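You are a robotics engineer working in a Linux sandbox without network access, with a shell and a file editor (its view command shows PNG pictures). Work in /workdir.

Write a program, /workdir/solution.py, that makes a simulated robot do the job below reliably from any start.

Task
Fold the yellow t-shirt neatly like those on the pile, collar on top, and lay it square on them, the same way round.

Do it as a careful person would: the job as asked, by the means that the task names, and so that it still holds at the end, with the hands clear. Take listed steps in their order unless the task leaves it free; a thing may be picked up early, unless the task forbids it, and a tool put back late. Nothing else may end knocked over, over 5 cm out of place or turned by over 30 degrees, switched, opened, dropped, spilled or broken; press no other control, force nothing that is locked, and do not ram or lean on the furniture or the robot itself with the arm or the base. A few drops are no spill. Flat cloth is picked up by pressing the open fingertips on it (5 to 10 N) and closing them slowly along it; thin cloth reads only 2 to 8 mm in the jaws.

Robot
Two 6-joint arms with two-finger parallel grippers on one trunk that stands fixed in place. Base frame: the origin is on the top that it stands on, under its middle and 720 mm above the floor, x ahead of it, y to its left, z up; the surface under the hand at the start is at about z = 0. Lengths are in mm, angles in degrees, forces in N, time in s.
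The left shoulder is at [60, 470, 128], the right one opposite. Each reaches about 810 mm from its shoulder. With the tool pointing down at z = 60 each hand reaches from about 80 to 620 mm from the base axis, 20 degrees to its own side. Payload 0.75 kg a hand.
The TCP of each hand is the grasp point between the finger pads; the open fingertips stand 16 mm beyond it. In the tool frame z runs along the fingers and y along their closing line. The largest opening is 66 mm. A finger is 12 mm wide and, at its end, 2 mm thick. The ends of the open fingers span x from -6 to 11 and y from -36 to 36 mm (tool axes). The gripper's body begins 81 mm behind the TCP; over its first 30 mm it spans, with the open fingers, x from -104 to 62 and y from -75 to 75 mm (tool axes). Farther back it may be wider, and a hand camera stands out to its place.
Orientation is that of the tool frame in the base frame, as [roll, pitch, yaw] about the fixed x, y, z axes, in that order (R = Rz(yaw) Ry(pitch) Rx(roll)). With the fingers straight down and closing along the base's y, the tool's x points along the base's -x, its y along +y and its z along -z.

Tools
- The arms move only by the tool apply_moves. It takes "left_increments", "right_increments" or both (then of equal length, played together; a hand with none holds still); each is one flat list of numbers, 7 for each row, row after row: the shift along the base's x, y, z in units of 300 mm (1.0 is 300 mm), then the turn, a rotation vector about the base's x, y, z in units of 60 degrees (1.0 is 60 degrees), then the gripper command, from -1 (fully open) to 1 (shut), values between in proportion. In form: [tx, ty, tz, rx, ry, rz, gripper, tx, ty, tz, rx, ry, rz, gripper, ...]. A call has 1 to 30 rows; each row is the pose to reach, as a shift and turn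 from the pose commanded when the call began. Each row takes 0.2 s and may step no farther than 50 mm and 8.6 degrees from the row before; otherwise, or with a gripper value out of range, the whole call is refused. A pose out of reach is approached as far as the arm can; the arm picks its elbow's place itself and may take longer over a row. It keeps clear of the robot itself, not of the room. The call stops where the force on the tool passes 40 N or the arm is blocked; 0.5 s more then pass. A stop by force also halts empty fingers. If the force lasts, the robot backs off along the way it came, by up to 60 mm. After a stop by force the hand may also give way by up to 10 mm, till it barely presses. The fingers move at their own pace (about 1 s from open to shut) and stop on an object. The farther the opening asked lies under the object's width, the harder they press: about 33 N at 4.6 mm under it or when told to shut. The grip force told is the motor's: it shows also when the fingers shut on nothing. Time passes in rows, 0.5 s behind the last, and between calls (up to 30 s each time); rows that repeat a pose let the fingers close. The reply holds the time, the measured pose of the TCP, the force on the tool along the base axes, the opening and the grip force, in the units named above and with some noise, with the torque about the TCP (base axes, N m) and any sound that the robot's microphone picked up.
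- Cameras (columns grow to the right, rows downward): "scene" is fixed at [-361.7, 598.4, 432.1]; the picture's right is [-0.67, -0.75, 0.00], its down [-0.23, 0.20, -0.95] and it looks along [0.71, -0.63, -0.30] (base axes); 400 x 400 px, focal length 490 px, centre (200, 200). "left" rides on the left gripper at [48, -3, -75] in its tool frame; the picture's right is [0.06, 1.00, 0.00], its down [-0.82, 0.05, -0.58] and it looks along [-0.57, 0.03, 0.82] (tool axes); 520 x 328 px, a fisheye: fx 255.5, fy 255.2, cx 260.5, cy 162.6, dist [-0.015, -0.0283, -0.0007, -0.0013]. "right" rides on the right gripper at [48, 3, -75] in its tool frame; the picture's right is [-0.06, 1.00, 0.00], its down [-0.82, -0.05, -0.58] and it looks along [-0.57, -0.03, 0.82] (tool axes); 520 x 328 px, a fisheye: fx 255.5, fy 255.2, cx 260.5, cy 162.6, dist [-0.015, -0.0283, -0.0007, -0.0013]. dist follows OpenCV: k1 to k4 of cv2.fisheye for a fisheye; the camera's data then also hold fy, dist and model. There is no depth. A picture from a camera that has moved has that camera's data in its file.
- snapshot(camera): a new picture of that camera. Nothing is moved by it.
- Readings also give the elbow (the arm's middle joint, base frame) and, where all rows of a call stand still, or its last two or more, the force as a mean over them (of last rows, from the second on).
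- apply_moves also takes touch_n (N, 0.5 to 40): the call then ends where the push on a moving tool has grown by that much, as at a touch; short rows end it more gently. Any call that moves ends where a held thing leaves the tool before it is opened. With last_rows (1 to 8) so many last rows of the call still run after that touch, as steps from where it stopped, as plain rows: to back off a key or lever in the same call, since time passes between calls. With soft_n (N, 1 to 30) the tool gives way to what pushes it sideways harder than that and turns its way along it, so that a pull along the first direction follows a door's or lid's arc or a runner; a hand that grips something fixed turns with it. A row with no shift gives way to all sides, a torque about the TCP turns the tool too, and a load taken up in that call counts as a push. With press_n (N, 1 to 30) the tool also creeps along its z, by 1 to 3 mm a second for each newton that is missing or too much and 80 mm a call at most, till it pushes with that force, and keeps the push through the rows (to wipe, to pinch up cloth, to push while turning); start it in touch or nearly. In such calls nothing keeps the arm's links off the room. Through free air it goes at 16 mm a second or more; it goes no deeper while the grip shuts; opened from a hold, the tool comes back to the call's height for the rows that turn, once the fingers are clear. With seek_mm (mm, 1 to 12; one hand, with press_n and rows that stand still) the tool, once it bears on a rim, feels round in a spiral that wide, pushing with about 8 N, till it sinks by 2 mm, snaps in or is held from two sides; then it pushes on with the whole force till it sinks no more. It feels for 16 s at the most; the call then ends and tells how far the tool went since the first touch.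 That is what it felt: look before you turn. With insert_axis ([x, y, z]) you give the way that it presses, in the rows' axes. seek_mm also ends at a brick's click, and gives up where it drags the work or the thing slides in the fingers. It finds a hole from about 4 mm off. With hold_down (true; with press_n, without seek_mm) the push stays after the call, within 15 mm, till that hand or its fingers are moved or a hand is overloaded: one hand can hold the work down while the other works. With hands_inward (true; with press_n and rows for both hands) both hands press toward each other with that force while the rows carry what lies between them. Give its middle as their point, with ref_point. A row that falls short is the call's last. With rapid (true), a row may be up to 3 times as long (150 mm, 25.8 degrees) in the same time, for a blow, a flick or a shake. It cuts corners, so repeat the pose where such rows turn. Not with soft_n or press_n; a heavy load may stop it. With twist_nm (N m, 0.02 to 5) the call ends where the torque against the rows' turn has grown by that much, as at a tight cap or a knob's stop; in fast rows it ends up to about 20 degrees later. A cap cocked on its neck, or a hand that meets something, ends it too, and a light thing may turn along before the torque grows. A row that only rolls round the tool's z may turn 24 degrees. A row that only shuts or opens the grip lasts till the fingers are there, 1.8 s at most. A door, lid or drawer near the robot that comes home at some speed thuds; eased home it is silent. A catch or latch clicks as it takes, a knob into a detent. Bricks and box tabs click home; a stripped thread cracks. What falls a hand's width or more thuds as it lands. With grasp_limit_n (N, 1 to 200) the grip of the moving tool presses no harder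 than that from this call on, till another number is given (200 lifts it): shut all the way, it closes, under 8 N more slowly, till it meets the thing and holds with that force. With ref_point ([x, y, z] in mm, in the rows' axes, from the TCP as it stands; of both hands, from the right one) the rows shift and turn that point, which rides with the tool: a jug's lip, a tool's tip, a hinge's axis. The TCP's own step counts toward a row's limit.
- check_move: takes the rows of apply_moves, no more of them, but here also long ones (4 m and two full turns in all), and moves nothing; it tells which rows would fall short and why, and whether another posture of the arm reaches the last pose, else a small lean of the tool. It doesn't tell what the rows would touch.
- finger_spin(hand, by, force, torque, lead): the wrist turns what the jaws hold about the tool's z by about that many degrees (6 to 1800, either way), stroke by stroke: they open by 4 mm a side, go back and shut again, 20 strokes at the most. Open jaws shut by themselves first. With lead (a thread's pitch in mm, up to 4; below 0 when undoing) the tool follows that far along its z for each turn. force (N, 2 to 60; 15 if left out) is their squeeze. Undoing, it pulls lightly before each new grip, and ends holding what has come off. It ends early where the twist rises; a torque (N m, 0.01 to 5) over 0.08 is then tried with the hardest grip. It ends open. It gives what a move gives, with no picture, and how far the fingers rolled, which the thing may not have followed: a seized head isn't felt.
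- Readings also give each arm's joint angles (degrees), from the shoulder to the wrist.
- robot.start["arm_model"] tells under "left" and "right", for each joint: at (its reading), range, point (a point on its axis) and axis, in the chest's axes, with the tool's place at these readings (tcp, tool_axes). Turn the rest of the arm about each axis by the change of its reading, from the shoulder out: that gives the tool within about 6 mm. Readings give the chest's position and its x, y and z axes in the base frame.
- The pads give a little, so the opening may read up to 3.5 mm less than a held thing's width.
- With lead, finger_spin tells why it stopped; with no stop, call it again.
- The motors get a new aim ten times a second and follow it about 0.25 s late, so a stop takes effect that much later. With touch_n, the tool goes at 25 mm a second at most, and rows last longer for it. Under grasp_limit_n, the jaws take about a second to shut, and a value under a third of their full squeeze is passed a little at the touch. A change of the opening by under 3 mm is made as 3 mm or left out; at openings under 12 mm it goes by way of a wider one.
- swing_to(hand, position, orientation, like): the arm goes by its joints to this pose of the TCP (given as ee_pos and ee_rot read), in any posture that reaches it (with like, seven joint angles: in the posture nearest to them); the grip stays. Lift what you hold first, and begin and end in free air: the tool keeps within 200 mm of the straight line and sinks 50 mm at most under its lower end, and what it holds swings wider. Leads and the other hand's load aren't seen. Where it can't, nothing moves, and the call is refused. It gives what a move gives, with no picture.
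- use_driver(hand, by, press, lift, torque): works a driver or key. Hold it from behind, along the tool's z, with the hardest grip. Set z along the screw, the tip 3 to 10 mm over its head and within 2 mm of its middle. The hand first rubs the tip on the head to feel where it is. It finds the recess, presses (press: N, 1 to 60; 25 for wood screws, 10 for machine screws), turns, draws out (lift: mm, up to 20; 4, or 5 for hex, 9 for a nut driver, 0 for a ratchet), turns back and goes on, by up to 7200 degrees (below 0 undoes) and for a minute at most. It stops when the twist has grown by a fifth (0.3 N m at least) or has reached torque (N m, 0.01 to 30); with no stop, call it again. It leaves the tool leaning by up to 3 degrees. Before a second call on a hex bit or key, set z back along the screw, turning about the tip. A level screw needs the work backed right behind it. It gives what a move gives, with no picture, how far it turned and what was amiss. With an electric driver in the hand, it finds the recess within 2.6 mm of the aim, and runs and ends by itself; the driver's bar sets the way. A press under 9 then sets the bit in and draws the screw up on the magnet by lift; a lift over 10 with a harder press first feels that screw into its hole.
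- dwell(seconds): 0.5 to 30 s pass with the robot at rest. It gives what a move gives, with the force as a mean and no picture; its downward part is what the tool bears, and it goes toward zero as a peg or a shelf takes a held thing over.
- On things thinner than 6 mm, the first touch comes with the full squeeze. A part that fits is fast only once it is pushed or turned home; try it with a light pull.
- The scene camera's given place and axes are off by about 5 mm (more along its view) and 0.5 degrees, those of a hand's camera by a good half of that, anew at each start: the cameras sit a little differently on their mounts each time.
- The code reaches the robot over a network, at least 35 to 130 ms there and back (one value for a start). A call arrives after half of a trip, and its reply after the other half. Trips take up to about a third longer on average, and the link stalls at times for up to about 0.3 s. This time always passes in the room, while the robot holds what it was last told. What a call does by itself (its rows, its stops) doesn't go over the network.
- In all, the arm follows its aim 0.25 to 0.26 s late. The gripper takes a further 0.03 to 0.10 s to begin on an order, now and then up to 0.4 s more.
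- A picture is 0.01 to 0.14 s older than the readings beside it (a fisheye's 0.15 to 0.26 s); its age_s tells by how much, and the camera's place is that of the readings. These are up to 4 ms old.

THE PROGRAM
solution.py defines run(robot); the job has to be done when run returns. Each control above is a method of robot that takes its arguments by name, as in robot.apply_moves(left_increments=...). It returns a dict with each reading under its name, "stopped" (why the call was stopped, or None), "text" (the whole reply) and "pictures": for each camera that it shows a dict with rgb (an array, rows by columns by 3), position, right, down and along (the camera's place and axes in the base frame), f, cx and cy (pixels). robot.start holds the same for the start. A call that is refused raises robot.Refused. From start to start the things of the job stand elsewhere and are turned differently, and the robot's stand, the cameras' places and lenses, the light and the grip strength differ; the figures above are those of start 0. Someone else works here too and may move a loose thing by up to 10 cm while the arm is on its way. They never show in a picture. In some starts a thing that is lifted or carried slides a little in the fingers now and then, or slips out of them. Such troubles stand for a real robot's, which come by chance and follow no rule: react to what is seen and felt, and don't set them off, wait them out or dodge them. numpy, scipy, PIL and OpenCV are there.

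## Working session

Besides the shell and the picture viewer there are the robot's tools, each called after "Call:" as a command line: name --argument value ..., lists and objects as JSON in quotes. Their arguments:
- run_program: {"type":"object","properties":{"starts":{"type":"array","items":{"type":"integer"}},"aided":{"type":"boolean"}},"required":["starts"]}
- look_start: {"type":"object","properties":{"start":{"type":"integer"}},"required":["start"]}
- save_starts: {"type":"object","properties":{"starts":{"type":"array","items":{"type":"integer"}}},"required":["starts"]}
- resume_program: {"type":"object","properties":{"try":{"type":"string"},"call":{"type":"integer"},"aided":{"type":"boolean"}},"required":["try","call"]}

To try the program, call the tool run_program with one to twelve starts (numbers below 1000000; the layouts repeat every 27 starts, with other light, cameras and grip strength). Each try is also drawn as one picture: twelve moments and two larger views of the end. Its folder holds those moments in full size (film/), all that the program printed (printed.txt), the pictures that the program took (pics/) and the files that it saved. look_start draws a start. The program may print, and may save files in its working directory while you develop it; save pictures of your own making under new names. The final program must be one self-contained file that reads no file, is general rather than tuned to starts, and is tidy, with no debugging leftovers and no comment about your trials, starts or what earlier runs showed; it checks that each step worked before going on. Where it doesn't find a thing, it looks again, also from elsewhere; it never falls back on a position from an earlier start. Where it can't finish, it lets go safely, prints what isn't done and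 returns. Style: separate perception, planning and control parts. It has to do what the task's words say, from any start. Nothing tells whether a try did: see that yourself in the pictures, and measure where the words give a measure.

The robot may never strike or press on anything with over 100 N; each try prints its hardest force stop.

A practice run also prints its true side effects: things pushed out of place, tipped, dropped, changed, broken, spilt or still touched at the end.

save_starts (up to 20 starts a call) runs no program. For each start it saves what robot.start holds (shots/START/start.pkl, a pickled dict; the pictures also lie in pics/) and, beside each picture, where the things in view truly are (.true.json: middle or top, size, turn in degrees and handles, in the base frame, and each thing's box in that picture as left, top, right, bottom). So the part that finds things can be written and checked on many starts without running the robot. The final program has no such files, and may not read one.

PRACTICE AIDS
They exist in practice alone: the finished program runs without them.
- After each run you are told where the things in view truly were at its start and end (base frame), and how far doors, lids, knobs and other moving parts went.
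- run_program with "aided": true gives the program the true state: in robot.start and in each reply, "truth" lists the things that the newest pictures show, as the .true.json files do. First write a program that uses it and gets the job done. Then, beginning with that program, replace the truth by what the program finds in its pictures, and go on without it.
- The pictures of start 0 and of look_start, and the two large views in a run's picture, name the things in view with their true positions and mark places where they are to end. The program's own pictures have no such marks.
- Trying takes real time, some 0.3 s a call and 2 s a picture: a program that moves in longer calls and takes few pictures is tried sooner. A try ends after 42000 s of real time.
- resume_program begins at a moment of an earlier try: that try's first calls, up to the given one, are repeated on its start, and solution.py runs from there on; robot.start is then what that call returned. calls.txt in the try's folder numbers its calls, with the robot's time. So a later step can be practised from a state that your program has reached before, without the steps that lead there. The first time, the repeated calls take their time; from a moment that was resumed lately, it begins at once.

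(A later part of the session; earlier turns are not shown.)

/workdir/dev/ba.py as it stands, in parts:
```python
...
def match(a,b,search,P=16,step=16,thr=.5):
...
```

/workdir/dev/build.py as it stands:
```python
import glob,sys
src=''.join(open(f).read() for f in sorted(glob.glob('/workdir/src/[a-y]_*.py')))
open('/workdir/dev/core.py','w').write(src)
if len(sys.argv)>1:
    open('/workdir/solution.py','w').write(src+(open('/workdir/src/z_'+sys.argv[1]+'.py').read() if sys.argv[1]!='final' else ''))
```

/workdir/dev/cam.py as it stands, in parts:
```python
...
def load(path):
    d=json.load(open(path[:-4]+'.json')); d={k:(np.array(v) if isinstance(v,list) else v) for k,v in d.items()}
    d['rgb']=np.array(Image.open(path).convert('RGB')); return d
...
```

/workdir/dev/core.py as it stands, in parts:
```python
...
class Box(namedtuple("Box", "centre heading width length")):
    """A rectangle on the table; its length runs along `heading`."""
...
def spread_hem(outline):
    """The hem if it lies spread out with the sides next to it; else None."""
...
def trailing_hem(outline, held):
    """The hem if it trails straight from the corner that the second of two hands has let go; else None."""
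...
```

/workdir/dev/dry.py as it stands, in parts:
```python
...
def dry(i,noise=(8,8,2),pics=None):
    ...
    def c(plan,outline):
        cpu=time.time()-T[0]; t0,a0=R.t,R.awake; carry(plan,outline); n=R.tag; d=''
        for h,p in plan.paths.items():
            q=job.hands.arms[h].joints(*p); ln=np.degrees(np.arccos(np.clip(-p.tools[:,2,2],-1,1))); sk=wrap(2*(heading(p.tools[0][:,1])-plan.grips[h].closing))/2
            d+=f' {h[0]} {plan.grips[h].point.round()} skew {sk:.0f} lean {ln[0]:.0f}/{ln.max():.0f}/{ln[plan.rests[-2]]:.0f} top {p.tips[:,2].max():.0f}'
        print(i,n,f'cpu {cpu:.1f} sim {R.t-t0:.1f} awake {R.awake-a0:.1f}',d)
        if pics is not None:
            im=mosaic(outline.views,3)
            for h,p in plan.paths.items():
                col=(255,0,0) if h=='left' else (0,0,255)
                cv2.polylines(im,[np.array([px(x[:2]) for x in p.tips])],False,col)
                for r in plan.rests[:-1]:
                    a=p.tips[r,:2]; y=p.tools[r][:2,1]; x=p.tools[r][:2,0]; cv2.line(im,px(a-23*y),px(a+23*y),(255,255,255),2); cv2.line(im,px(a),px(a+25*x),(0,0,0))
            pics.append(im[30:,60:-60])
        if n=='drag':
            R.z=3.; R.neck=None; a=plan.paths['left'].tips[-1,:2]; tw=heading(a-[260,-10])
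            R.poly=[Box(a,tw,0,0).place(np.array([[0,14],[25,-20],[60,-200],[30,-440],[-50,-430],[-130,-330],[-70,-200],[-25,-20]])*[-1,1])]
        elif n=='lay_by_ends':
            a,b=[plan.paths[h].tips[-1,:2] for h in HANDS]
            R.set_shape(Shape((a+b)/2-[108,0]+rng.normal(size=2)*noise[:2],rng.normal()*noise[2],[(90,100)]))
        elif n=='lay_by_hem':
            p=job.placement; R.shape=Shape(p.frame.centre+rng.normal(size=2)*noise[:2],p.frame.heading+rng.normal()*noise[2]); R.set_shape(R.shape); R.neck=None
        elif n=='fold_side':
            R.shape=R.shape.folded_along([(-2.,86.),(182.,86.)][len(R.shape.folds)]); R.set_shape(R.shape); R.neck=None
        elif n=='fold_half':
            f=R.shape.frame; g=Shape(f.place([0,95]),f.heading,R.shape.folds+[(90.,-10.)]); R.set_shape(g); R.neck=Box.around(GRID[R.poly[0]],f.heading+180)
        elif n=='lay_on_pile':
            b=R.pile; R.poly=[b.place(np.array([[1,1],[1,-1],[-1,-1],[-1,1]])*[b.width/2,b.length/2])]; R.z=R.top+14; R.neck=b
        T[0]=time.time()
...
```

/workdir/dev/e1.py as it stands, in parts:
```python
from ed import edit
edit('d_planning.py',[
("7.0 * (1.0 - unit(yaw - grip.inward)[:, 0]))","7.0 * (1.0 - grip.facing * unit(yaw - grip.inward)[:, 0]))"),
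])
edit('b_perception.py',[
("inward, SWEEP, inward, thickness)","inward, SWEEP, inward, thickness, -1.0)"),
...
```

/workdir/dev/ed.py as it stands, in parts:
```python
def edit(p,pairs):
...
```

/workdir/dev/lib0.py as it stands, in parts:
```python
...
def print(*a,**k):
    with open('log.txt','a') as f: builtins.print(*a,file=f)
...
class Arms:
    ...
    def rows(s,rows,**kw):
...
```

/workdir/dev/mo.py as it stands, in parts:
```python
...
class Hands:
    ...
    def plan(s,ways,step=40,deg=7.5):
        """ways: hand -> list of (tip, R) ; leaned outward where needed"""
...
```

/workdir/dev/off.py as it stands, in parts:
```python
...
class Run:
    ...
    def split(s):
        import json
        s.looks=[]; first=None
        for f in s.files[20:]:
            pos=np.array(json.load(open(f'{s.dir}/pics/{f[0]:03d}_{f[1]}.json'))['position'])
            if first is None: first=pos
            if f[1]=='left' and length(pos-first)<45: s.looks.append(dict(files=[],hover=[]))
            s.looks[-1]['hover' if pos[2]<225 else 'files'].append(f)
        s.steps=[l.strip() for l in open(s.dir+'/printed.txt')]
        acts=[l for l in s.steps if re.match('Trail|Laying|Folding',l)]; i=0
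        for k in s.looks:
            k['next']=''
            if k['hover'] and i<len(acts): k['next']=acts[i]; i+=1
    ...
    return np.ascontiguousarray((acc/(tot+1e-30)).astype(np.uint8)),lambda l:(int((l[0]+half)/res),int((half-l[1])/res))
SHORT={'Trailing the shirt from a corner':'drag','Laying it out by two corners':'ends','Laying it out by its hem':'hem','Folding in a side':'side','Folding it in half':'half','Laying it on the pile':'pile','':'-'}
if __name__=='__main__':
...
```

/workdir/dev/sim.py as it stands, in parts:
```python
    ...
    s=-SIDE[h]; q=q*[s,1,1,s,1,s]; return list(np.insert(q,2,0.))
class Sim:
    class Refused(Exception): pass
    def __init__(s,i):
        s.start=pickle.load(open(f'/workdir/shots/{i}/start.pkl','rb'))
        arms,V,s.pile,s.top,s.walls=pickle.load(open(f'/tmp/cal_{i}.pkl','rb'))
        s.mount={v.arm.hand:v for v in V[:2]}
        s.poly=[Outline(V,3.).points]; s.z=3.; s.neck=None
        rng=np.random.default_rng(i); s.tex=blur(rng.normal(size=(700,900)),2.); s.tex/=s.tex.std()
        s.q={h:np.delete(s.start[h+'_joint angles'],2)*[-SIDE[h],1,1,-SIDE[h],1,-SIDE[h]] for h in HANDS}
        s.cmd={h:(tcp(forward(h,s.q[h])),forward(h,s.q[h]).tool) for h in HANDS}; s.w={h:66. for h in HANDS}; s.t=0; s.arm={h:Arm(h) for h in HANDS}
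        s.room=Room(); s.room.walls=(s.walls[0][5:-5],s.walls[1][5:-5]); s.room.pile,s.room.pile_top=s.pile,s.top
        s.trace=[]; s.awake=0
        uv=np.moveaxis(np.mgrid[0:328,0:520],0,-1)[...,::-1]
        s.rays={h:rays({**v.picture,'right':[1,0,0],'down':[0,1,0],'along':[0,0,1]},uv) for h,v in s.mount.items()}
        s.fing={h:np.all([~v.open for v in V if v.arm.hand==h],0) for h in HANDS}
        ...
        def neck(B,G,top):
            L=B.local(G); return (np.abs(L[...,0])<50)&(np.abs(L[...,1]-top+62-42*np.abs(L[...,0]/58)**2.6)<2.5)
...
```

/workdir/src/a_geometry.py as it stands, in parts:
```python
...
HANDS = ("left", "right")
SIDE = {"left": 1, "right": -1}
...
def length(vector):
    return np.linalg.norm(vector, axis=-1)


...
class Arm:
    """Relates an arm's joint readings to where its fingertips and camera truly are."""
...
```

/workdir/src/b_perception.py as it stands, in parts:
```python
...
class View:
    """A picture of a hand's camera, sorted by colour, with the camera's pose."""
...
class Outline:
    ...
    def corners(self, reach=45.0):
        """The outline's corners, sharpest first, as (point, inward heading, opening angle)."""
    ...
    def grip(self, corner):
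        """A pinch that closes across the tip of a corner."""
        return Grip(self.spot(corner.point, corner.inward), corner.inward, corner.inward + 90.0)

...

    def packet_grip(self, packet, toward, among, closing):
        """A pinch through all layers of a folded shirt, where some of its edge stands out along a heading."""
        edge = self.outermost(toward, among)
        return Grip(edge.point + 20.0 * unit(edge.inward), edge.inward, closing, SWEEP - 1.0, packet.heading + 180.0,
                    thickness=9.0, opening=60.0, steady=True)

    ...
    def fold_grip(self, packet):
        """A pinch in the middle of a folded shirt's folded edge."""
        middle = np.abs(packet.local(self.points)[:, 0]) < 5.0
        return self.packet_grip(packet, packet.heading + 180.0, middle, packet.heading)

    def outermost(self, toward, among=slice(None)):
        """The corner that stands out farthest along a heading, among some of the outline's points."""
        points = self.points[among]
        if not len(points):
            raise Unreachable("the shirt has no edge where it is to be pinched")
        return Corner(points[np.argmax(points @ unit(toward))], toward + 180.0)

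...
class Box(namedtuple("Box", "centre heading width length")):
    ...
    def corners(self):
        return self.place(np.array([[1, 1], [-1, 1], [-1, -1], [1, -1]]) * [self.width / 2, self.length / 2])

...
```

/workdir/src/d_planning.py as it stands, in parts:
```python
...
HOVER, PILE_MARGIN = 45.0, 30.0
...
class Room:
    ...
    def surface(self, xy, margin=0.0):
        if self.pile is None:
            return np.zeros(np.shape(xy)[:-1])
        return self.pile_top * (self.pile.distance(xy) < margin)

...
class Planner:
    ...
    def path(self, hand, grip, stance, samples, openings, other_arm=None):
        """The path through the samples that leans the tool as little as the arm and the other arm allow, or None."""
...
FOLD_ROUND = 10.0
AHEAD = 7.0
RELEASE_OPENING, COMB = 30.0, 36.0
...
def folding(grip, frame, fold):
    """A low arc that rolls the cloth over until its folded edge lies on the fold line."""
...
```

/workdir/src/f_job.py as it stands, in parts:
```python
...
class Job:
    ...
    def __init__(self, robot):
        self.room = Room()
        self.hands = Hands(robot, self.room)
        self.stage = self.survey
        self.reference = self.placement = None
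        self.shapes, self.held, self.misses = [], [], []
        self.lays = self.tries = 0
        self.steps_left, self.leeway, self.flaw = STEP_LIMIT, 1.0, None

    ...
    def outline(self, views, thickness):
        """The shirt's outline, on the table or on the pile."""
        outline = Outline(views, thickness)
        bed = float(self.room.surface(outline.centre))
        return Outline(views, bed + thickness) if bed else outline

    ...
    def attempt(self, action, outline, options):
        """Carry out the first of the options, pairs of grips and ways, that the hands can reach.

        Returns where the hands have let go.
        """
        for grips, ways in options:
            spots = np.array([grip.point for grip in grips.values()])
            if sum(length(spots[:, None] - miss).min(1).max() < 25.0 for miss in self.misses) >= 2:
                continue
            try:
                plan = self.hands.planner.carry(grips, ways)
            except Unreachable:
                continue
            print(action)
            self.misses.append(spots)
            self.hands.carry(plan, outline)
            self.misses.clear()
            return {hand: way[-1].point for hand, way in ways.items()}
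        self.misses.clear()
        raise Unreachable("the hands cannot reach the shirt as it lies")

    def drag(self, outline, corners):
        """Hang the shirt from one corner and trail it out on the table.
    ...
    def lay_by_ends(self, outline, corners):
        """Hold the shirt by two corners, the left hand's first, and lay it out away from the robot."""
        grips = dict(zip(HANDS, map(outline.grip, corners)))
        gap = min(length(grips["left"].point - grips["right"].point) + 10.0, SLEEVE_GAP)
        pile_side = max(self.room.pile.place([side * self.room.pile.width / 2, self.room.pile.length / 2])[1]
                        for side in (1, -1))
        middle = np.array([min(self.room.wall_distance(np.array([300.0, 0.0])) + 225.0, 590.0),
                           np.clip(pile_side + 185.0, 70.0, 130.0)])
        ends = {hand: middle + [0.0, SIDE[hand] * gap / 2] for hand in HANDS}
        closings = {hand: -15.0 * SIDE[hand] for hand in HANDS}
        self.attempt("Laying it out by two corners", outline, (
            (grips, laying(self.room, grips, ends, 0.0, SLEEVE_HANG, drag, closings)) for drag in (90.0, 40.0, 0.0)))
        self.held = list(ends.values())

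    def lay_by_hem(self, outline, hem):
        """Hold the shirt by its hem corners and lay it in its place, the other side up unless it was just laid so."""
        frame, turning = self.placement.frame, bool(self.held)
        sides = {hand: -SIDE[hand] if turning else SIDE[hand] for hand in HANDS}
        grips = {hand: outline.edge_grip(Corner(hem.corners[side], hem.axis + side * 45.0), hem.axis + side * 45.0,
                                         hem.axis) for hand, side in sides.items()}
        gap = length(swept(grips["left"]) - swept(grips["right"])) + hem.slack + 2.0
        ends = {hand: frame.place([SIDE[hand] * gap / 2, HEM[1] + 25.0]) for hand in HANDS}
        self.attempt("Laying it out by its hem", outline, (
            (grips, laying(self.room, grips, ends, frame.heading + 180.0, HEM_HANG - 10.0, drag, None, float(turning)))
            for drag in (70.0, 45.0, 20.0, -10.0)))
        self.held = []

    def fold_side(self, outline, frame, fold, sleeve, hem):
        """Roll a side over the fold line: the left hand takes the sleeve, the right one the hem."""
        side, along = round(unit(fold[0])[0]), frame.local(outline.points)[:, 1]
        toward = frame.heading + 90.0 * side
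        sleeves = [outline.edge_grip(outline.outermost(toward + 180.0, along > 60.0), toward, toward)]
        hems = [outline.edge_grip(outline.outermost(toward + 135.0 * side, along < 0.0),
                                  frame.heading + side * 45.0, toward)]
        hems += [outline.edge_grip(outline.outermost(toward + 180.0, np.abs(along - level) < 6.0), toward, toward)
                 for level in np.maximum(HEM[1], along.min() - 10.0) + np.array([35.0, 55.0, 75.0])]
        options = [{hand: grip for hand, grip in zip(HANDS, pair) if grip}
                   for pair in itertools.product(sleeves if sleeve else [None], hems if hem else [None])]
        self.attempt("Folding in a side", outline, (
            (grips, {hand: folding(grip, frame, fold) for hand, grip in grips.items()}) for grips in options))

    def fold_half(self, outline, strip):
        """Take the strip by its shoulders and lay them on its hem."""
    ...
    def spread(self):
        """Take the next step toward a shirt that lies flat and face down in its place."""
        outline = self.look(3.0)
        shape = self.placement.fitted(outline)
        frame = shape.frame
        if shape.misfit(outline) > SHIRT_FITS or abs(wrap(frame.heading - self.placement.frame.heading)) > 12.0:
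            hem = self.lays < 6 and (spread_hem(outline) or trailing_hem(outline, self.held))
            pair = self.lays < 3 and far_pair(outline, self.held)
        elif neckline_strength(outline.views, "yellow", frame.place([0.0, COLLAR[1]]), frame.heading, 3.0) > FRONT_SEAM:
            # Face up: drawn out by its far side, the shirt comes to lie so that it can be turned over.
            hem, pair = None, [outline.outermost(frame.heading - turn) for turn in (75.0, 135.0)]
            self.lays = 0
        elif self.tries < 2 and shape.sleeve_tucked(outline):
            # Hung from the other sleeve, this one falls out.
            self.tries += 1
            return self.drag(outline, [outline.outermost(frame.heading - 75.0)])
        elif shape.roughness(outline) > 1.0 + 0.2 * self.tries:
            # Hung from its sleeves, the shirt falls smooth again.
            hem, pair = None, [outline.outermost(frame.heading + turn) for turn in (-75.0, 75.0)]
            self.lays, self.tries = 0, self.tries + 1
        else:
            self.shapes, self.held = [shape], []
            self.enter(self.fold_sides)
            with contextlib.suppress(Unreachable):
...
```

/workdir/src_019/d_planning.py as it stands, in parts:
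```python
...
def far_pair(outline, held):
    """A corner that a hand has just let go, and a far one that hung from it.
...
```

```bash
cd /workdir; cat > /tmp/gr.py <<'E'
import sys,re,numpy as np
for s in sys.argv[1:]:
    L=open(f'/workdir/runs/036_start{s}/log.txt').read().splitlines(); print('==',s); act=None; rows=[]
    def flush():
        if not act: return
        R=[r for r in rows if all(w<20 for _,w in r.values())]
        if not R: print('  ',act,'-'); return
        a,b=R[0],R[-1]
        g=lambda r:f"gap {np.linalg.norm(r['l'][0][:2]-r['r'][0][:2]):.0f}" if len(r)==2 else ''
        print('  ',act,*[f"{h}({p[0]:.0f},{p[1]:.0f}) w{w}" for h,(p,w) in a.items()],g(a))
    for l in L:
        if re.match('Trail|Laying it out|Folding|Laying it on',l): flush(); act={'Tr':'D','La':'E' if 'two' in l else 'H' if 'hem' in l else None,'Fo':None}[l[:2]]; rows=[]
        elif l.startswith('Starting'): flush(); act=None; print('  restart')
        elif l.startswith('  ['):
            rows.append({h:(np.array(p.split(),float),float(w)) for h,p,w in re.findall(r'([lr]) \[([^\]]*)\] F\[[^\]]*\] w([\d.]+)',l)})
    flush()
E
python3 /tmp/gr.py 142 144 156 230 203 157 152 176 257 149
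```

```text
== 142
   D l(175,112) w3.0 
   E l(564,335) w2.9 r(340,-19) w3.5 gap 419
   H l(272,179) w3.5 r(279,-86) w3.5 gap 265
  restart
   D l(191,-198) w1.8 
   E l(559,335) w2.9 r(306,-22) w2.6 gap 437
   H l(340,-43) w3.7 r(571,-155) w3.8 gap 257
   D l(494,276) w2.6 
   E l(570,331) w2.1 r(287,28) w3.5 gap 414
   H l(281,204) w2.2 r(292,-49) w4.2 gap 253
   D l(488,276) w3.2 
== 144
   D l(158,305) w3.1 
   E l(561,335) w2.7 r(337,-5) w6.1 gap 407
   H l(321,85) w2.4 r(415,-168) w3.4 gap 270
  restart
   D l(274,-188) w2.4 
   E l(562,339) w2.0 r(274,34) w3.4 gap 420
   H l(357,-32) w3.4 r(573,-137) w5.4 gap 241
   D l(511,239) w2.7 
   E l(559,333) w2.7 r(311,-26) w5.1 gap 437
   E l(586,271) w2.0 r(304,-12) w3.1 gap 400
   H l(310,222) w2.4 r(309,-36) w2.4 gap 258
== 156
   D l(11,293) w3.5 
   E l(501,380) w3.0 r(281,-3) w2.8 gap 442
   H l(251,220) w2.5 r(236,-42) w3.0 gap 262
  restart
   D l(161,-170) w1.8 
   E l(508,382) w3.8 r(321,6) w3.0 gap 420
   H l(330,-17) w3.5 r(544,-118) w4.8 gap 237
   D l(495,253) w4.5 
   E l(502,392) w4.5 r(298,43) w3.2 gap 405
   H l(360,-84) w2.8 r(549,-117) w3.5 gap 192
   D l(179,83) w5.5 
== 230
   D l(40,291) w3.4 
   E l(453,412) w3.1 r(291,25) w2.8 gap 419
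   H l(214,148) w4.3 r(249,-100) w3.7 gap 251
  restart
   D l(96,-152) w1.9 
   E l(458,403) w2.2 r(337,18) w3.1 gap 403
   H l(238,-24) w3.1 r(482,-104) w3.7 gap 257
  restart
   D l(289,-162) w3.7 
== 203
   D l(40,291) w3.3 
   E l(454,407) w3.1 r(295,25) w5.1 gap 414
   H l(220,163) w2.6 r(239,-86) w2.9 gap 249
  restart
   D l(72,-232) w1.3 
   E l(437,403) w2.4 r(294,42) w3.1 gap 388
   E l(491,266) w2.6 r(297,-65) w1.8 gap 384
   H l(284,-4) w2.2 r(496,-94) w3.5 gap 231
   D l(235,138) w3.1 
   E l(455,410) w3.3 r(289,45) w2.4 gap 401
   E l(496,275) w4.6 r(257,40) w2.2 gap 335
== 157
   D l(41,247) w4.3 
   E l(558,339) w3.4 r(299,-19) w4.0 gap 442
   H l(288,186) w2.5 r(294,-78) w4.1 gap 264
  restart
   D l(467,-11) w5.6 
   E l(570,350) w2.5 r(226,91) w4.1 gap 431
   E l(382,250) w3.2 r(584,-146) w3.8 gap 445
   E l(584,282) w2.9 r(296,-68) w4.5 gap 453
   H l(303,212) w2.7 r(286,-46) w3.8 gap 259
== 152
   D l(88,200) w3.4 
   E l(550,336) w3.0 r(305,-1) w5.3 gap 417
   H l(336,129) w3.6 r(343,-118) w3.0 gap 247
   E l(542,222) w3.2 r(172,103) w2.7 gap 388
   H l(322,230) w2.5 r(297,-32) w3.0 gap 263
  restart
   D l(478,-26) w3.6 
   E l(560,358) w1.7 r(256,123) w4.4 gap 383
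   E l(394,253) w3.0 r(595,-127) w3.2 gap 430
   E l(593,273) w2.7 r(290,-60) w3.6 gap 450
   H l(297,203) w2.7 r(279,-52) w3.0 gap 256
== 176
   D l(38,291) w3.6 
   E l(450,407) w3.6 r(267,38) w5.3 gap 412
   H l(214,155) w2.9 r(245,-95) w3.2 gap 252
  restart
   D l(284,-146) w2.4 
   E l(463,416) w2.6 r(319,21) w3.9 gap 420
   E l(271,192) w3.9 r(492,-117) w3.2 gap 379
   E l(490,266) w2.4 r(193,-14) w3.7 gap 408
   H l(217,219) w2.4 r(199,-25) w3.1 gap 245
   D l(254,197) w2.6 
== 257
   D l(42,293) w4.9 
   E l(456,409) w3.4 r(274,23) w4.2 gap 427
   H l(239,149) w4.9 r(270,-97) w3.8 gap 247
  restart
   D l(350,-127) w6.8 
   E l(465,416) w1.9 r(271,48) w2.3 gap 416
   D l(358,103) w3.4 
   E l(457,418) w2.7 r(309,79) w4.2 gap 370
   H l(187,184) w3.4 r(188,-64) w2.7 gap 248
   E l(501,93) w2.7 r(428,-195) w3.0 gap 297
   H l(246,-145) w2.3 r(495,-54) w3.4 gap 265
== 149
   D l(42,291) w4.2 
   E l(453,407) w3.0 r(302,13) w3.8 gap 422
   H l(188,213) w2.8 r(190,-33) w3.2 gap 246
   E l(454,123) w3.5 r(65,116) w3.2 gap 389
   H l(191,223) w4.0 r(184,-27) w2.8 gap 250
  restart
   D l(94,-166) w0.8 
   D l(193,-80) w1.0 
   E l(453,415) w2.2 r(257,23) w2.0 gap 439
   E l(485,282) w2.8 r(225,25) w3.5 gap 366
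   E l(319,234) w2.2 r(496,-104) w3.2 gap 382
   D l(231,190) w3.0 
```

```bash
cd /workdir/dev; cat ed.py; cat > /tmp/ed3.py <<'E'
import sys; sys.path.insert(0,'/workdir/dev')
from ed import edit
edit('b_perception.py',[
('''    def packet_grip(self, packet, toward, among, closing):''','''    def packet_grip(self, packet, toward, among, closing, thickness=9.0):'''),
('''                    thickness=9.0, opening=60.0, steady=True)''','''                    thickness, opening=60.0, steady=True)'''),
('''        """A pinch in the middle of a folded shirt's folded edge."""''','''        """A pinch in the middle of a folded shirt's folded edge, where it has fewer layers than at its sides."""'''),
('''middle, packet.heading)''','''middle, packet.heading, 6.0)'''),
])
edit('d_planning.py',[('AHEAD = 7.0','AHEAD = 2.0')])
edit('f_job.py',[
('''        self.lays = self.tries = 0
''','''        self.lays, self.tries, self.folded = 0, 0, False
'''),
('''        Returns where the hands have let go.
        """
        for grips, ways in options:
            spots = np.array([grip.point for grip in grips.values()])
            if sum(length(spots[:, None] - miss).min(1).max() < 25.0 for miss in self.misses) >= 2:
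                continue
''','''        Grips that have missed twice are passed over, and so are those that might catch the pile from the table.
        Returns where the hands have let go.
        """
        for grips, ways in options:
            spots = np.array([grip.point for grip in grips.values()])
            missed = sum(length(spots[:, None] - miss).min(1).max() < 25.0 for miss in self.misses)
            if missed >= 2 or self.room.surface(spots, PILE_MARGIN).max() > self.room.surface(outline.centre):
                continue
'''),
('''        """Hold the shirt by two corners, the left hand's first, and lay it out away from the robot."""
''','''        """Hold the shirt by two corners, the left hand's first, and lay it out away from the robot.

        The cloth flares out behind hands that are close together, so these keep farther from the pile.
        """
'''),
('''                           np.clip(pile_side + 185.0, 70.0, 130.0)])''','''                           np.clip(pile_side + 185.0, 70.0, 130.0) + np.clip(0.8 * (400.0 - gap), 0.0, 45.0)])'''),
('''            for drag in (70.0, 45.0, 20.0, -10.0)))
        self.held = []
''','''            for drag in (70.0, 45.0, 20.0, -10.0)))
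        self.held, self.folded = [], False
'''),
('''            (grips, {hand: folding(grip, frame, fold) for hand, grip in grips.items()}) for grips in options))
''','''            (grips, {hand: folding(grip, frame, fold) for hand, grip in grips.items()}) for grips in options))
        self.folded = True
'''),
('''            hem = self.lays < 6 and (spread_hem(outline) or trailing_hem(outline, self.held))
            pair = self.lays < 3 and far_pair(outline, self.held)
''','''            pair = self.lays < 3 and far_pair(outline, self.held)
            # Folded sleeves fall out as the shirt is taken from corner to corner, so that goes before a trailing hem.
            trailing = not (pair and self.folded) and trailing_hem(outline, self.held)
            hem = self.lays < 6 and (spread_hem(outline) or trailing)
'''),
('''            self.tries += 1
            return self.drag(outline, [outline.outermost(frame.heading - 75.0)])''','''            self.tries, self.folded = self.tries + 1, True
            return self.drag(outline, [outline.outermost(frame.heading - 75.0)])'''),
])
E
python3 /tmp/ed3.py; python3 build.py; diff -r ../src ../src_036 | head -80; sed -n 1,60p t1.py | cut -c1-200
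```

```text
def edit(p,pairs):
    p='/workdir/src/'+p; s=open(p).read()
    for a,b in pairs:
        if isinstance(a,tuple):
            i=s.index(a[0]); j=s.index(a[1],i) if a[1] else len(s); s=s[:i]+b+s[j:]
        else:
            assert a in s,a; s=s.replace(a,b)
    open(p,'w').write(s)
diff -r ../src/b_perception.py ../src_036/b_perception.py
289c289
<     def packet_grip(self, packet, toward, among, closing, thickness=9.0):
---
>     def packet_grip(self, packet, toward, among, closing):
293c293
<                     thickness, opening=60.0, steady=True)
---
>                     thickness=9.0, opening=60.0, steady=True)
301c301
<         """A pinch in the middle of a folded shirt's folded edge, where it has fewer layers than at its sides."""
---
>         """A pinch in the middle of a folded shirt's folded edge."""
303c303
<         return self.packet_grip(packet, packet.heading + 180.0, middle, packet.heading, 6.0)
---
>         return self.packet_grip(packet, packet.heading + 180.0, middle, packet.heading)
diff -r ../src/d_planning.py ../src_036/d_planning.py
252c252
< AHEAD = 2.0
---
> AHEAD = 7.0
diff -r ../src/f_job.py ../src_036/f_job.py
28c28
<         self.lays, self.tries, self.folded = 0, 0, False
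---
>         self.lays = self.tries = 0
84d83
<         Grips that have missed twice are passed over, and so are those that might catch the pile from the table.
89,90c88
<             missed = sum(length(spots[:, None] - miss).min(1).max() < 25.0 for miss in self.misses)
<             if missed >= 2 or self.room.surface(spots, PILE_MARGIN).max() > self.room.surface(outline.centre):
---
>             if sum(length(spots[:, None] - miss).min(1).max() < 25.0 for miss in self.misses) >= 2:
117,120c115
<         """Hold the shirt by two corners, the left hand's first, and lay it out away from the robot.
< 
<         The cloth flares out behind hands that are close together, so these keep farther from the pile.
<         """
---
>         """Hold the shirt by two corners, the left hand's first, and lay it out away from the robot."""
126c121
<                            np.clip(pile_side + 185.0, 70.0, 130.0) + np.clip(0.8 * (400.0 - gap), 0.0, 45.0)])
---
>                            np.clip(pile_side + 185.0, 70.0, 130.0)])
144c139
<         self.held, self.folded = [], False
---
>         self.held = []
159d153
<         self.folded = True
195a190
>             hem = self.lays < 6 and (spread_hem(outline) or trailing_hem(outline, self.held))
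197,199d191
<             # Folded sleeves fall out as the shirt is taken from corner to corner, so that goes before a trailing hem.
<             trailing = not (pair and self.folded) and trailing_hem(outline, self.held)
<             hem = self.lays < 6 and (spread_hem(outline) or trailing)
206c198
<             self.tries, self.folded = self.tries + 1, True
---
>             self.tries += 1
import sys; sys.path.insert(0,'/workdir/dev')
from core import *
import pickle,glob,time,json
from cam import tile,save
np.set_printoptions(precision=1,suppress=True,linewidth=200)
def jr(h,r):
    q=np.array(r[h+'_joint angles'])[[0,1,3,4,5,6]]; s=-SIDE[h]; return q*[s,1,1,s,1,s]
def disp(a): return np.ascontiguousarray(a[::-1,::-1])
def px(p): c=to_cells(p); return (int(511-c[1]),int(419-c[0]))
def mosaic(views,h=0):
    P=at_height(GRID,h); acc=0;tot=0
    for v in views:
        rgb,o=v.sample(P,v.picture['rgb'],v.open); w=(v.weight(P)**2*(o>.99))[...,None]; acc=acc+rgb*w; tot=tot+w
    return disp((acc/(tot+1e-9)).astype(np.uint8))
if __name__=='__main__':
  ims=[]
  for r in sorted(glob.glob('/workdir/runs/016_*')):
    L=pickle.load(open(r+'/log.pkl','rb')); st=int(r.split('start')[1])
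    arms={h:Arm(h) for h in HANDS}; t=time.time()
    V=[View(arms[e['cam']],e['pic'],jr(e['cam'],e['read'])) for e in L if e['cam']!='scene' and e['tag']=='survey']
    calibrate(arms,V); t1=time.time()-t
    pile,z=find_pile(V); n,d=find_walls(V); o=Outline(V,3.)
    T=list({(x['name'],x['centre'][2]):x for e in L for x in e['truth']}.values()); T.sort(key=lambda x:x['name'][0]!='y')
    tp=max([x for x in T if x['name'][0]=='f'],key=lambda x:x['centre'][2])
    ref=table_texture(V); B=[View(arms[e['cam']],e['pic'],jr(e['cam'],e['read'])) for e in L if e['tag']=='back']
    for b in B: register(b,ref)
    print(st,f'{t1:.0f}s {time.time()-t:.0f}s pile err',pile.centre-tp['centre'][:2],round(pile.heading-tp['yaw']-90,1),np.array(pile[2:]),z,'wall',d[[50,95,5]],'z',arms['left'].errors[8].round(1),arm
    pickle.dump((arms,V,pile,z,(n,d)),open(f'/tmp/cal_{st}.pkl','wb'))
    im=mosaic(V,3)
    for p in o.points: cv2.circle(im,px(p),0,(255,0,255))
    for c in o.corners(): cv2.line(im,px(c.point),px(c.point+30*unit(c.inward)),(0,0,255)); cv2.putText(im,str(int(c.angle)),px(c.point-15*unit(c.inward)),0,.3,(255,255,255))
    for p in T[0]['own_corners']+[T[0]['neck']]: cv2.circle(im,px(p[:2]),2,(255,255,255))
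    cv2.polylines(im,[np.array([px(p) for p in pile.place(np.array([[1,1],[1,-1],[-1,-1],[-1,1]])*[pile.width/2,pile.length/2])])],True,(255,255,0))
    ims.append(im[:,40:-40])
  save(tile(ims,4),'a')
```

```bash
cd /workdir/dev; python3 - <<'E'
s=open('sim.py').read()
a=s.index("        arms,V,s.pile"); b=s.index("        rng=np.random")
s=s[:a]+'''        C=pickle.load(open(f'/workdir/cache/34_{i}.pkl','rb')); s.pile,s.top,s.walls=Box(*C['pile']),C['top'],C['walls']
        jr=lambda h,r:np.delete(r[h+'_joint angles'],2)*[-SIDE[h],1,1,-SIDE[h],1,-SIDE[h]]
        S=[s.start]+[pickle.load(open(f'/workdir/shots/{k}/start.pkl','rb')) for k in (0,3,7,11,16,23)]
        V=[View(Arm(h),x['pictures'][h],jr(h,x)) for x in S for h in HANDS]
        s.mount={v.arm.hand:v for v in V[:2]}
        T=[t for t in json.load(open(f'/workdir/shots/{i}/pics/000_scene.true.json'))['things'] if t['name'][0]=='y'][0]
        s.poly=[np.array(T['corners'])[:,:2]]; s.z=3.; s.neck=None
'''+s[b:]
open('sim.py','w').write(s)
s=open('dry.py').read()
s=s.replace("        elif n=='lay_on_pile':\n","""        elif n=='lay_on_pile' and len(plan.paths)==1:
            p=plan.paths['left'].tips; d=p[plan.rests[-2],:2]-p[0,:2]; R.neck=R.neck._replace(centre=R.neck.centre+d); R.poly=[R.neck.corners()]; print('   slid',d)
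        elif n=='lay_on_pile':
""")
open('dry.py','w').write(s)
s=open('off.py').read()
s=s.replace("'Trail|Laying|Folding'","'Trail|Laying|Folding|Drawing'").replace("'Laying it on the pile':'pile',","'Laying it on the pile':'pile','Drawing it nearer':'slide',")
open('off.py','w').write(s)
E
(timeout 550 python3 dry.py 122 > /tmp/d1.txt 2>&1 &  timeout 550 python3 dry.py 113 > /tmp/d2.txt 2>&1; wait); grep -v "^  pile" /tmp/d1.txt | cut -c1-200 | tail -32;  grep -v "^  pile" /tmp/d2.txt | cut -c1-200 | tail -12
```

```text
pile [  -6.  -176.2   -9.8  179.9  217.8] 41.0 placement (array([296.,   4.]), np.float64(90.0))
Trailing the shirt from a corner
122 drag cpu 35.5 sim 16.9 awake 12.8  l [ 38. 296.] skew 0 lean 14/65/0 top 520
Laying it out by two corners
122 lay_by_ends cpu 1.2 sim 19.2 awake 11.8  l [451. 418.] skew -0 lean 0/10/10 top 340 r [257.  37.] skew 0 lean 0/10/10 top 340
Laying it out by its hem
122 lay_by_hem cpu 1.4 sim 23.4 awake 15.6  l [171. 223.] skew 0 lean 0/50/47 top 425 r [171. -70.] skew 0 lean 0/95/0 top 425
 fold [ 1.5 95.9] [1, 1] shape [304.6  -3.9] 89.7 [] 0.8
Folding in a side
122 fold_side cpu 1.1 sim 18.2 awake 8.6  l [532.  95.] skew -50 lean 35/35/0 top 90 r [ 450. -209.] skew 0 lean 0/0/0 top 67
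 fold [178.5  87.5] [1, 1] shape [304.8  -3.8] 89.7 [-1.9 84.4] 0.8
Folding in a side
122 fold_side cpu 1.1 sim 15.8 awake 8.0  l [78. 96.] skew 0 lean 0/0/0 top 90 r [ 157. -206.] skew 0 lean 0/0/0 top 67
 strip [304.2  -5.2  89.8 184.8 420.1]
Folding it in half
   !! t=239.5 clearance -2 margin 8
122 fold_half cpu 1.7 sim 19.4 awake 11.6  l [385. 180.] skew 0 lean 3/38/28 top 205 r [225. 181.] skew 19 lean 42/43/4 top 205
 packet [303.8 -28.7 270. ] 182x218 f0.96 g4/6 s11.7 None
loft 26.0
Drawing it nearer
122 lay_on_pile cpu 13.1 sim 16.7 awake 5.6  l [305.  60.] skew 0 lean 6/6/6 top 68
   slid [  0. 120.]
 packet [303.8  91.3 270. ] 183x218 f1.02 g-1/-1 s11.3 None
loft 26.0
Laying it on the pile
   !! t=309.8 clearance -1 margin 22
122 lay_on_pile cpu 8.2 sim 27.2 awake 10.2  l [375.  52.] skew -1 lean 11/22/11 top 197 r [232.  59.] skew -12 lean 29/48/33 top 197
ON PILE [-0.7  0.6  0. ] 182x219 f0.99 g1/2 s12.5 None
PLACE OK
It measures 182 by 219 mm, and its edges lie within 4 mm of the pile's
DONE None
122 total sim 348 awake 84
 strip [343.2  65.5 114.8 185.3 420.6]
Folding it in half
113 fold_half cpu 1.3 sim 20.2 awake 11.4  l [336. 270.] skew 0 lean 3/23/13 top 205 r [192. 202.] skew -1 lean 42/45/34 top 205
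 packet [351.6  45.9 295.2] 183x218 f0.95 g3/6 s11.0 None
loft 26.0
Laying it on the pile
113 lay_on_pile cpu 4.7 sim 18.6 awake 10.4  l [429.  47.] skew 0 lean 9/13/9 top 196 r [306. -21.] skew 3 lean 43/43/43 top 196
ON PILE [-0.5 -0.4 -0.1] 185x221 f1.00 g0/1 s12.6 None
PLACE OK
It measures 185 by 221 mm, and its edges lie within 3 mm of the pile's
DONE None
113 total sim 296 awake 78
```

```bash
cd /workdir/dev; python3 - <<'E'
s=open('sim.py').read()
old="        C=pickle.load(open(f'/workdir/cache/34_{i}.pkl','rb')); s.pile,s.top,s.walls=Box(*C['pile']),C['top'],C['walls']\n"
new="""        C=pickle.load(open(f'/workdir/cache/34_{i if i>100 else 113}.pkl','rb')); s.pile,s.top,s.walls=Box(*C['pile']),C['top'],C['walls']
        if i<27: x,y,a=PILES[i]; s.pile=s.pile._replace(centre=np.array([x,y],float),heading=float(a))
"""
assert old in s
s=s.replace(old,new).replace("class Sim:","PILES=[(153,-216,28),(115,-201,31),(170,-217,-14),(144,-235,18),(138,-237,2),(53,-175,-13),(136,-158,0),(103,-239,-3),(148,-245,1),(156,-218,-9),(81,-206,17),(122,-223,21),(157,-244,-9),(117,-202,-15),(-7,-174,-11),(176,-248,-12),(160,-199,5),(62,-221,-3),(138,-214,8),(80,-211,3),(106,-216,-16),(55,-250,-7),(73,-259,-7),(140,-252,5),(140,-213,-12),(86,-224,3),(114,-206,30)]\nclass Sim:")
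open('sim.py','w').write(s)
E
export OMP_NUM_THREADS=1; (timeout 570 python3 dry.py 3 6 10 13 18 23 > /tmp/d1.txt 2>&1 &  timeout 570 python3 dry.py 4 8 11 16 20 > /tmp/d2.txt 2>&1; wait); cat /tmp/d1.txt /tmp/d2.txt | grep -E "lay_on_pile|Setback|DONE|Error|Drawing|!!" | cut -c1-170
```

```text
3 lay_on_pile cpu 4.8 sim 18.8 awake 10.6  l [436.  40.] skew -1 lean 11/39/30 top 197 r [306. -11.] skew 3 lean 43/43/27 top 197
DONE None
6 lay_on_pile cpu 4.1 sim 18.4 awake 10.2  l [439.  74.] skew -2 lean 23/23/23 top 195 r [318.   4.] skew -1 lean 16/16/16 top 195
DONE None
10 lay_on_pile cpu 6.3 sim 18.6 awake 10.4  l [449.  26.] skew -1 lean 16/31/19 top 197 r [319. -26.] skew -3 lean 36/51/36 top 197
DONE None
13 lay_on_pile cpu 4.1 sim 18.2 awake 10.0  l [446.  48.] skew -2 lean 23/27/23 top 196 r [314.  -3.] skew -2 lean 23/27/23 top 196
DONE None
   !! t=289.4 clearance 14 margin -3
18 lay_on_pile cpu 4.2 sim 18.6 awake 10.4  l [440.  53.] skew 0 lean 9/29/23 top 196 r [311.  -2.] skew 3 lean 36/37/26 top 196
DONE None
23 lay_on_pile cpu 4.6 sim 19.6 awake 10.4  l [418.  46.] skew -12 lean 23/43/31 top 195 r [287.  -2.] skew -1 lean 11/16/15 top 195
DONE None
   !! t=230.7 clearance 16 margin -4
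   !! t=272.1 clearance -0 margin 16
   !! t=273.7 clearance -0 margin 24
4 lay_on_pile cpu 4.4 sim 18.6 awake 10.4  l [439.  51.] skew 0 lean 9/34/33 top 196 r [311.  -3.] skew 3 lean 36/38/22 top 196
DONE None
8 lay_on_pile cpu 4.3 sim 18.6 awake 10.4  l [439.  47.] skew 0 lean 9/38/38 top 197 r [311. -12.] skew 3 lean 36/39/20 top 197
DONE None
11 lay_on_pile cpu 4.6 sim 19.2 awake 10.8  l [434.  33.] skew -1 lean 11/38/26 top 195 r [301. -15.] skew 3 lean 43/45/31 top 195
DONE None
16 lay_on_pile cpu 4.2 sim 18.0 awake 10.0  l [440. 117.] skew -2 lean 23/33/23 top 191 r [320.  45.] skew -1 lean 16/16/16 top 191
DONE None
   !! t=272.3 clearance -1 margin 13
   !! t=273.9 clearance -1 margin 19
20 lay_on_pile cpu 4.1 sim 18.4 awake 10.2  l [440.  51.] skew -2 lean 23/27/27 top 195 r [312.  -4.] skew -1 lean 16/30/16 top 195
DONE None
```

```bash
cd /workdir; cat src/a_geometry.py
```

```text
"""Fold the yellow t-shirt like those on the pile and lay it square on them.

The shirt is drawn out of its heap, spread face down, folded at both sides and
in half, and carried to the pile. After every step the hands let go and their
cameras look at the result. Lengths are in mm and angles in degrees.
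"""
import contextlib
import functools
import itertools
from collections import namedtuple

import cv2
import numpy as np
from scipy import ndimage
from scipy.optimize import least_squares
from scipy.spatial.transform import Rotation


class Setback(Exception):
    """A step did not work."""


class Unreachable(Setback):
    """A step cannot be done from where things lie; nothing has moved."""


# ---------------------------------------------------------------------------
# Geometry and kinematics
# ---------------------------------------------------------------------------

HANDS = ("left", "right")
SIDE = {"left": 1, "right": -1}
SHOULDER = {hand: np.array([60.0, 470.0 * SIDE[hand], 128.0]) for hand in HANDS}
UPPER_ARM = np.array([59.5, 0.0, 300.0])
FOREARM = 300.0
WRIST_TO_TIP = 215.7
TCP_TO_TIP = 16.0
FULL_OPENING = 66.0
JOINT_LOW = np.array([-170.0, -100.0, 28.0, -160.0, 12.0, -172.0])
JOINT_HIGH = np.array([170.0, 68.0, 172.0, 160.0, 123.0, 172.0])
UP = np.array([0.0, 0.0, 1.0])
POST_FOOT_RADIUS, POST_RADIUS, POST_SLOPE = 55.0, 22.0, 0.3
# The post's foot and the arms' bases as upright blocks: x, y, half side, radius of the corners and height.
BLOCKS = [(0.0, 0.0, 0.0, POST_FOOT_RADIUS, 45.0), (0.0, 0.0, 0.0, 42.0, 100.0),
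          *((*SHOULDER[hand][:2], *block) for hand in HANDS for block in [(115.0, 0.0, 99.0), (0.0, 58.0, 160.0)])]

Links = namedtuple("Links", "elbow wrist tip tool roll_axis pitch_axis")


def unit(angle):
    angle = np.radians(angle)
    return np.stack([np.cos(angle), np.sin(angle)], -1)


def heading(vector):
    vector = np.asarray(vector)
    return np.degrees(np.arctan2(vector[..., 1], vector[..., 0]))


def length(vector):
    return np.linalg.norm(vector, axis=-1)


def wrap(angle):
    return (angle + 180.0) % 360.0 - 180.0


def at_height(xy, z):
    xy = np.asarray(xy, float)
    return np.concatenate([xy, np.broadcast_to(z, xy.shape[:-1])[..., None]], -1)


def rotation(vector):
    vector = np.asarray(vector, float)
    matrices = Rotation.from_rotvec(vector.reshape(-1, 3), degrees=True).as_matrix()
    return matrices.reshape(vector.shape + (3,))


def rotation_between(start, end):
    turn = end @ np.swapaxes(start, -1, -2)
    vectors = Rotation.from_matrix(turn.reshape(-1, 3, 3)).as_rotvec(degrees=True)
    return vectors.reshape(turn.shape[:-1])


def rot_y(angle):
    return rotation(np.multiply.outer(angle, [0.0, 1.0, 0.0]))


def rot_z(angle):
    return rotation(np.multiply.outer(angle, UP))


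def tool_axes(yaw, lean):
    """Fingers down and closing across `yaw`, then tipped along the 2-vector `lean`."""
    return rotation(np.cross(at_height(lean, 0.0), UP)) @ rot_z(yaw) @ rot_y(180.0)


def outward(hand, points):
    """Heading from the hand's shoulder to the points."""
    return heading(np.asarray(points)[..., :2] - SHOULDER[hand][:2])


def resample(corners, spacing):
    """Evenly spaced points along a closed polygon."""
    ring = np.vstack([corners, corners[:1]])
    way = np.r_[0.0, np.cumsum(length(np.diff(ring, axis=0)))]
    steps = np.arange(0.0, way[-1], spacing)
    return np.stack([np.interp(steps, way, column) for column in ring.T], -1)


def robot_distance(points):
    """How far points are from the robot's post and from the bases of its arms."""
    xy, z = points[..., :2], points[..., 2]
    free = length(xy + np.maximum(z - 80.0, 0.0)[..., None] * [POST_SLOPE, 0.0]) - POST_RADIUS
    for x, y, half, radius, height in BLOCKS:
        beside = np.maximum(length(np.maximum(np.abs(xy - [x, y]) - half, 0.0)) - radius, 0.0)
        free = np.minimum(free, np.hypot(beside, np.maximum(z - height, 0.0)))
    return free


def forward(hand, joints):
    q = np.moveaxis(np.asarray(joints, float), -1, 0)
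    upper = rot_z(q[0]) @ rot_y(q[1])
    fore = upper @ rot_y(q[2])
    rolled = fore @ rot_z(q[3])
    tool = rolled @ rot_y(q[4]) @ rot_z(q[5])
    elbow = SHOULDER[hand] + upper @ UPPER_ARM
    wrist = elbow + FOREARM * fore[..., 2]
    tip = wrist + WRIST_TO_TIP * tool[..., 2]
    return Links(elbow, wrist, tip, tool, fore[..., 2], rolled[..., 1])


def inverse(hand, tip, tool):
    """Elbow-up joint angles for a fingertip pose; out of reach, the arm comes out straight."""
    wrist = tip - WRIST_TO_TIP * tool[..., 2] - SHOULDER[hand]
    upper = length(UPPER_ARM)
    cosine = (length(wrist) ** 2 - upper ** 2 - FOREARM ** 2) / (2 * upper * FOREARM)
    bend = np.arccos(np.clip(cosine, -1.0, 1.0))
    crank = np.arctan2(UPPER_ARM[0], UPPER_ARM[2])
    shoulder = np.degrees(np.arctan2(length(wrist[..., :2]), wrist[..., 2]) - crank
                          - np.arctan2(FOREARM * np.sin(bend), upper + FOREARM * np.cos(bend)))
    waist, elbow = heading(wrist), np.degrees(bend + crank)
    rest = np.swapaxes(rot_z(waist) @ rot_y(shoulder + elbow), -1, -2) @ tool
    pitch = np.degrees(np.arccos(np.clip(rest[..., 2, 2], -1.0, 1.0)))
    spin = np.degrees(np.arctan2(rest[..., 2, 1], -rest[..., 2, 0]))
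    return np.stack([waist, shoulder, elbow, heading(rest[..., 2]), pitch, spin], -1)


def joint_margin(joints):
    return np.minimum(joints - JOINT_LOW, JOINT_HIGH - joints).min(-1)


def leading(hand, joints):
    """Aims that run ahead of a joint path by as much as shoulder and elbow give way, most when they lift."""
    lifting = [np.zeros(2)]
    for step in np.diff(joints[:, 1:3], axis=0):
        lifting.append(np.clip(lifting[-1] - step / 1.6, 0.0, 1.0))
    shoulder, elbow = np.transpose(lifting)
    reach = length((forward(hand, joints).wrist - SHOULDER[hand])[:, :2])
    aims = joints.copy()
    aims[:, 1] -= reach / 500.0 * (0.4 + 1.45 * shoulder)
    aims[:, 2] -= 0.3 + 0.9 * elbow
    return aims


class Arm:
    """Relates an arm's joint readings to where its fingertips and camera truly are."""

    # Joint offsets, shift of the base, turn and shift of the camera on its mount.
    SPREAD = np.array([1, 1, 1, 3, 3, 3, 3, 3, 3, 0.3, 0.3, 0.3, 3, 3, 3], float)
    WRIST_DROOP = 0.5

    def __init__(self, hand):
        self.hand = hand
        self.errors = np.zeros(len(self.SPREAD))

    def droop(self, joints):
        links = forward(self.hand, joints)
        torque = np.cross(UP, links.tool[..., 2]) * self.WRIST_DROOP
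        droop = np.zeros(np.shape(joints))
        droop[..., 3] = (torque * links.roll_axis).sum(-1)
        droop[..., 4] = (torque * links.pitch_axis).sum(-1)
        return droop

    def links(self, joints, errors=None):
        errors = self.errors if errors is None else errors
        links = forward(self.hand, joints + errors[..., :6] + self.droop(joints))
        return links._replace(tip=links.tip + errors[..., 6:9])

    def joints(self, tip, tool):
        joints = inverse(self.hand, tip - self.errors[6:9], tool)
        return joints - self.errors[:6] - self.droop(joints)
```

```bash
cd /workdir; python3 dev/build.py final; cp -r src src_C; cp solution.py dev/solution_C.py; wc -l solution.py; awk 'length>120' solution.py; python3 - <<'E'
import ast,re,collections
s=open('/workdir/solution.py').read(); t=ast.parse(s)
names=[n.name for n in ast.walk(t) if isinstance(n,(ast.FunctionDef,ast.ClassDef))]+[n.id for b in t.body if isinstance(b,ast.Assign) for x in b.targets for n in ast.walk(x) if isinstance(n,ast.Name)]
print('unused:',[n for n in set(names) if len(re.findall(r'\b'+n+r'\b',s))<2])
print(re.findall(r'(?i)truth|open\(|pickle|trial|start \d',s))
E
tail -14 solution.py
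```

```text
1777 solution.py
unused: []
[]
                self.enter(self.spread)
        self.hands.let_go()


def run(robot):
    job = Job(robot)
    while job.stage and job.steps_left:
        job.step()
    if job.stage:
        print("Not done: the yellow t-shirt has not been folded and laid on the pile.")
    elif job.flaw:
        print("Not done: the yellow t-shirt is on the pile, but", job.flaw + ".")
    else:
        print("The yellow t-shirt lies neatly folded on the pile.")
```

Call:
save_starts --starts '[1000]'

```text
shots/1000: start.pkl, pics/000_scene.true.json, pics/000_right.true.json, pics/000_left.true.json
```

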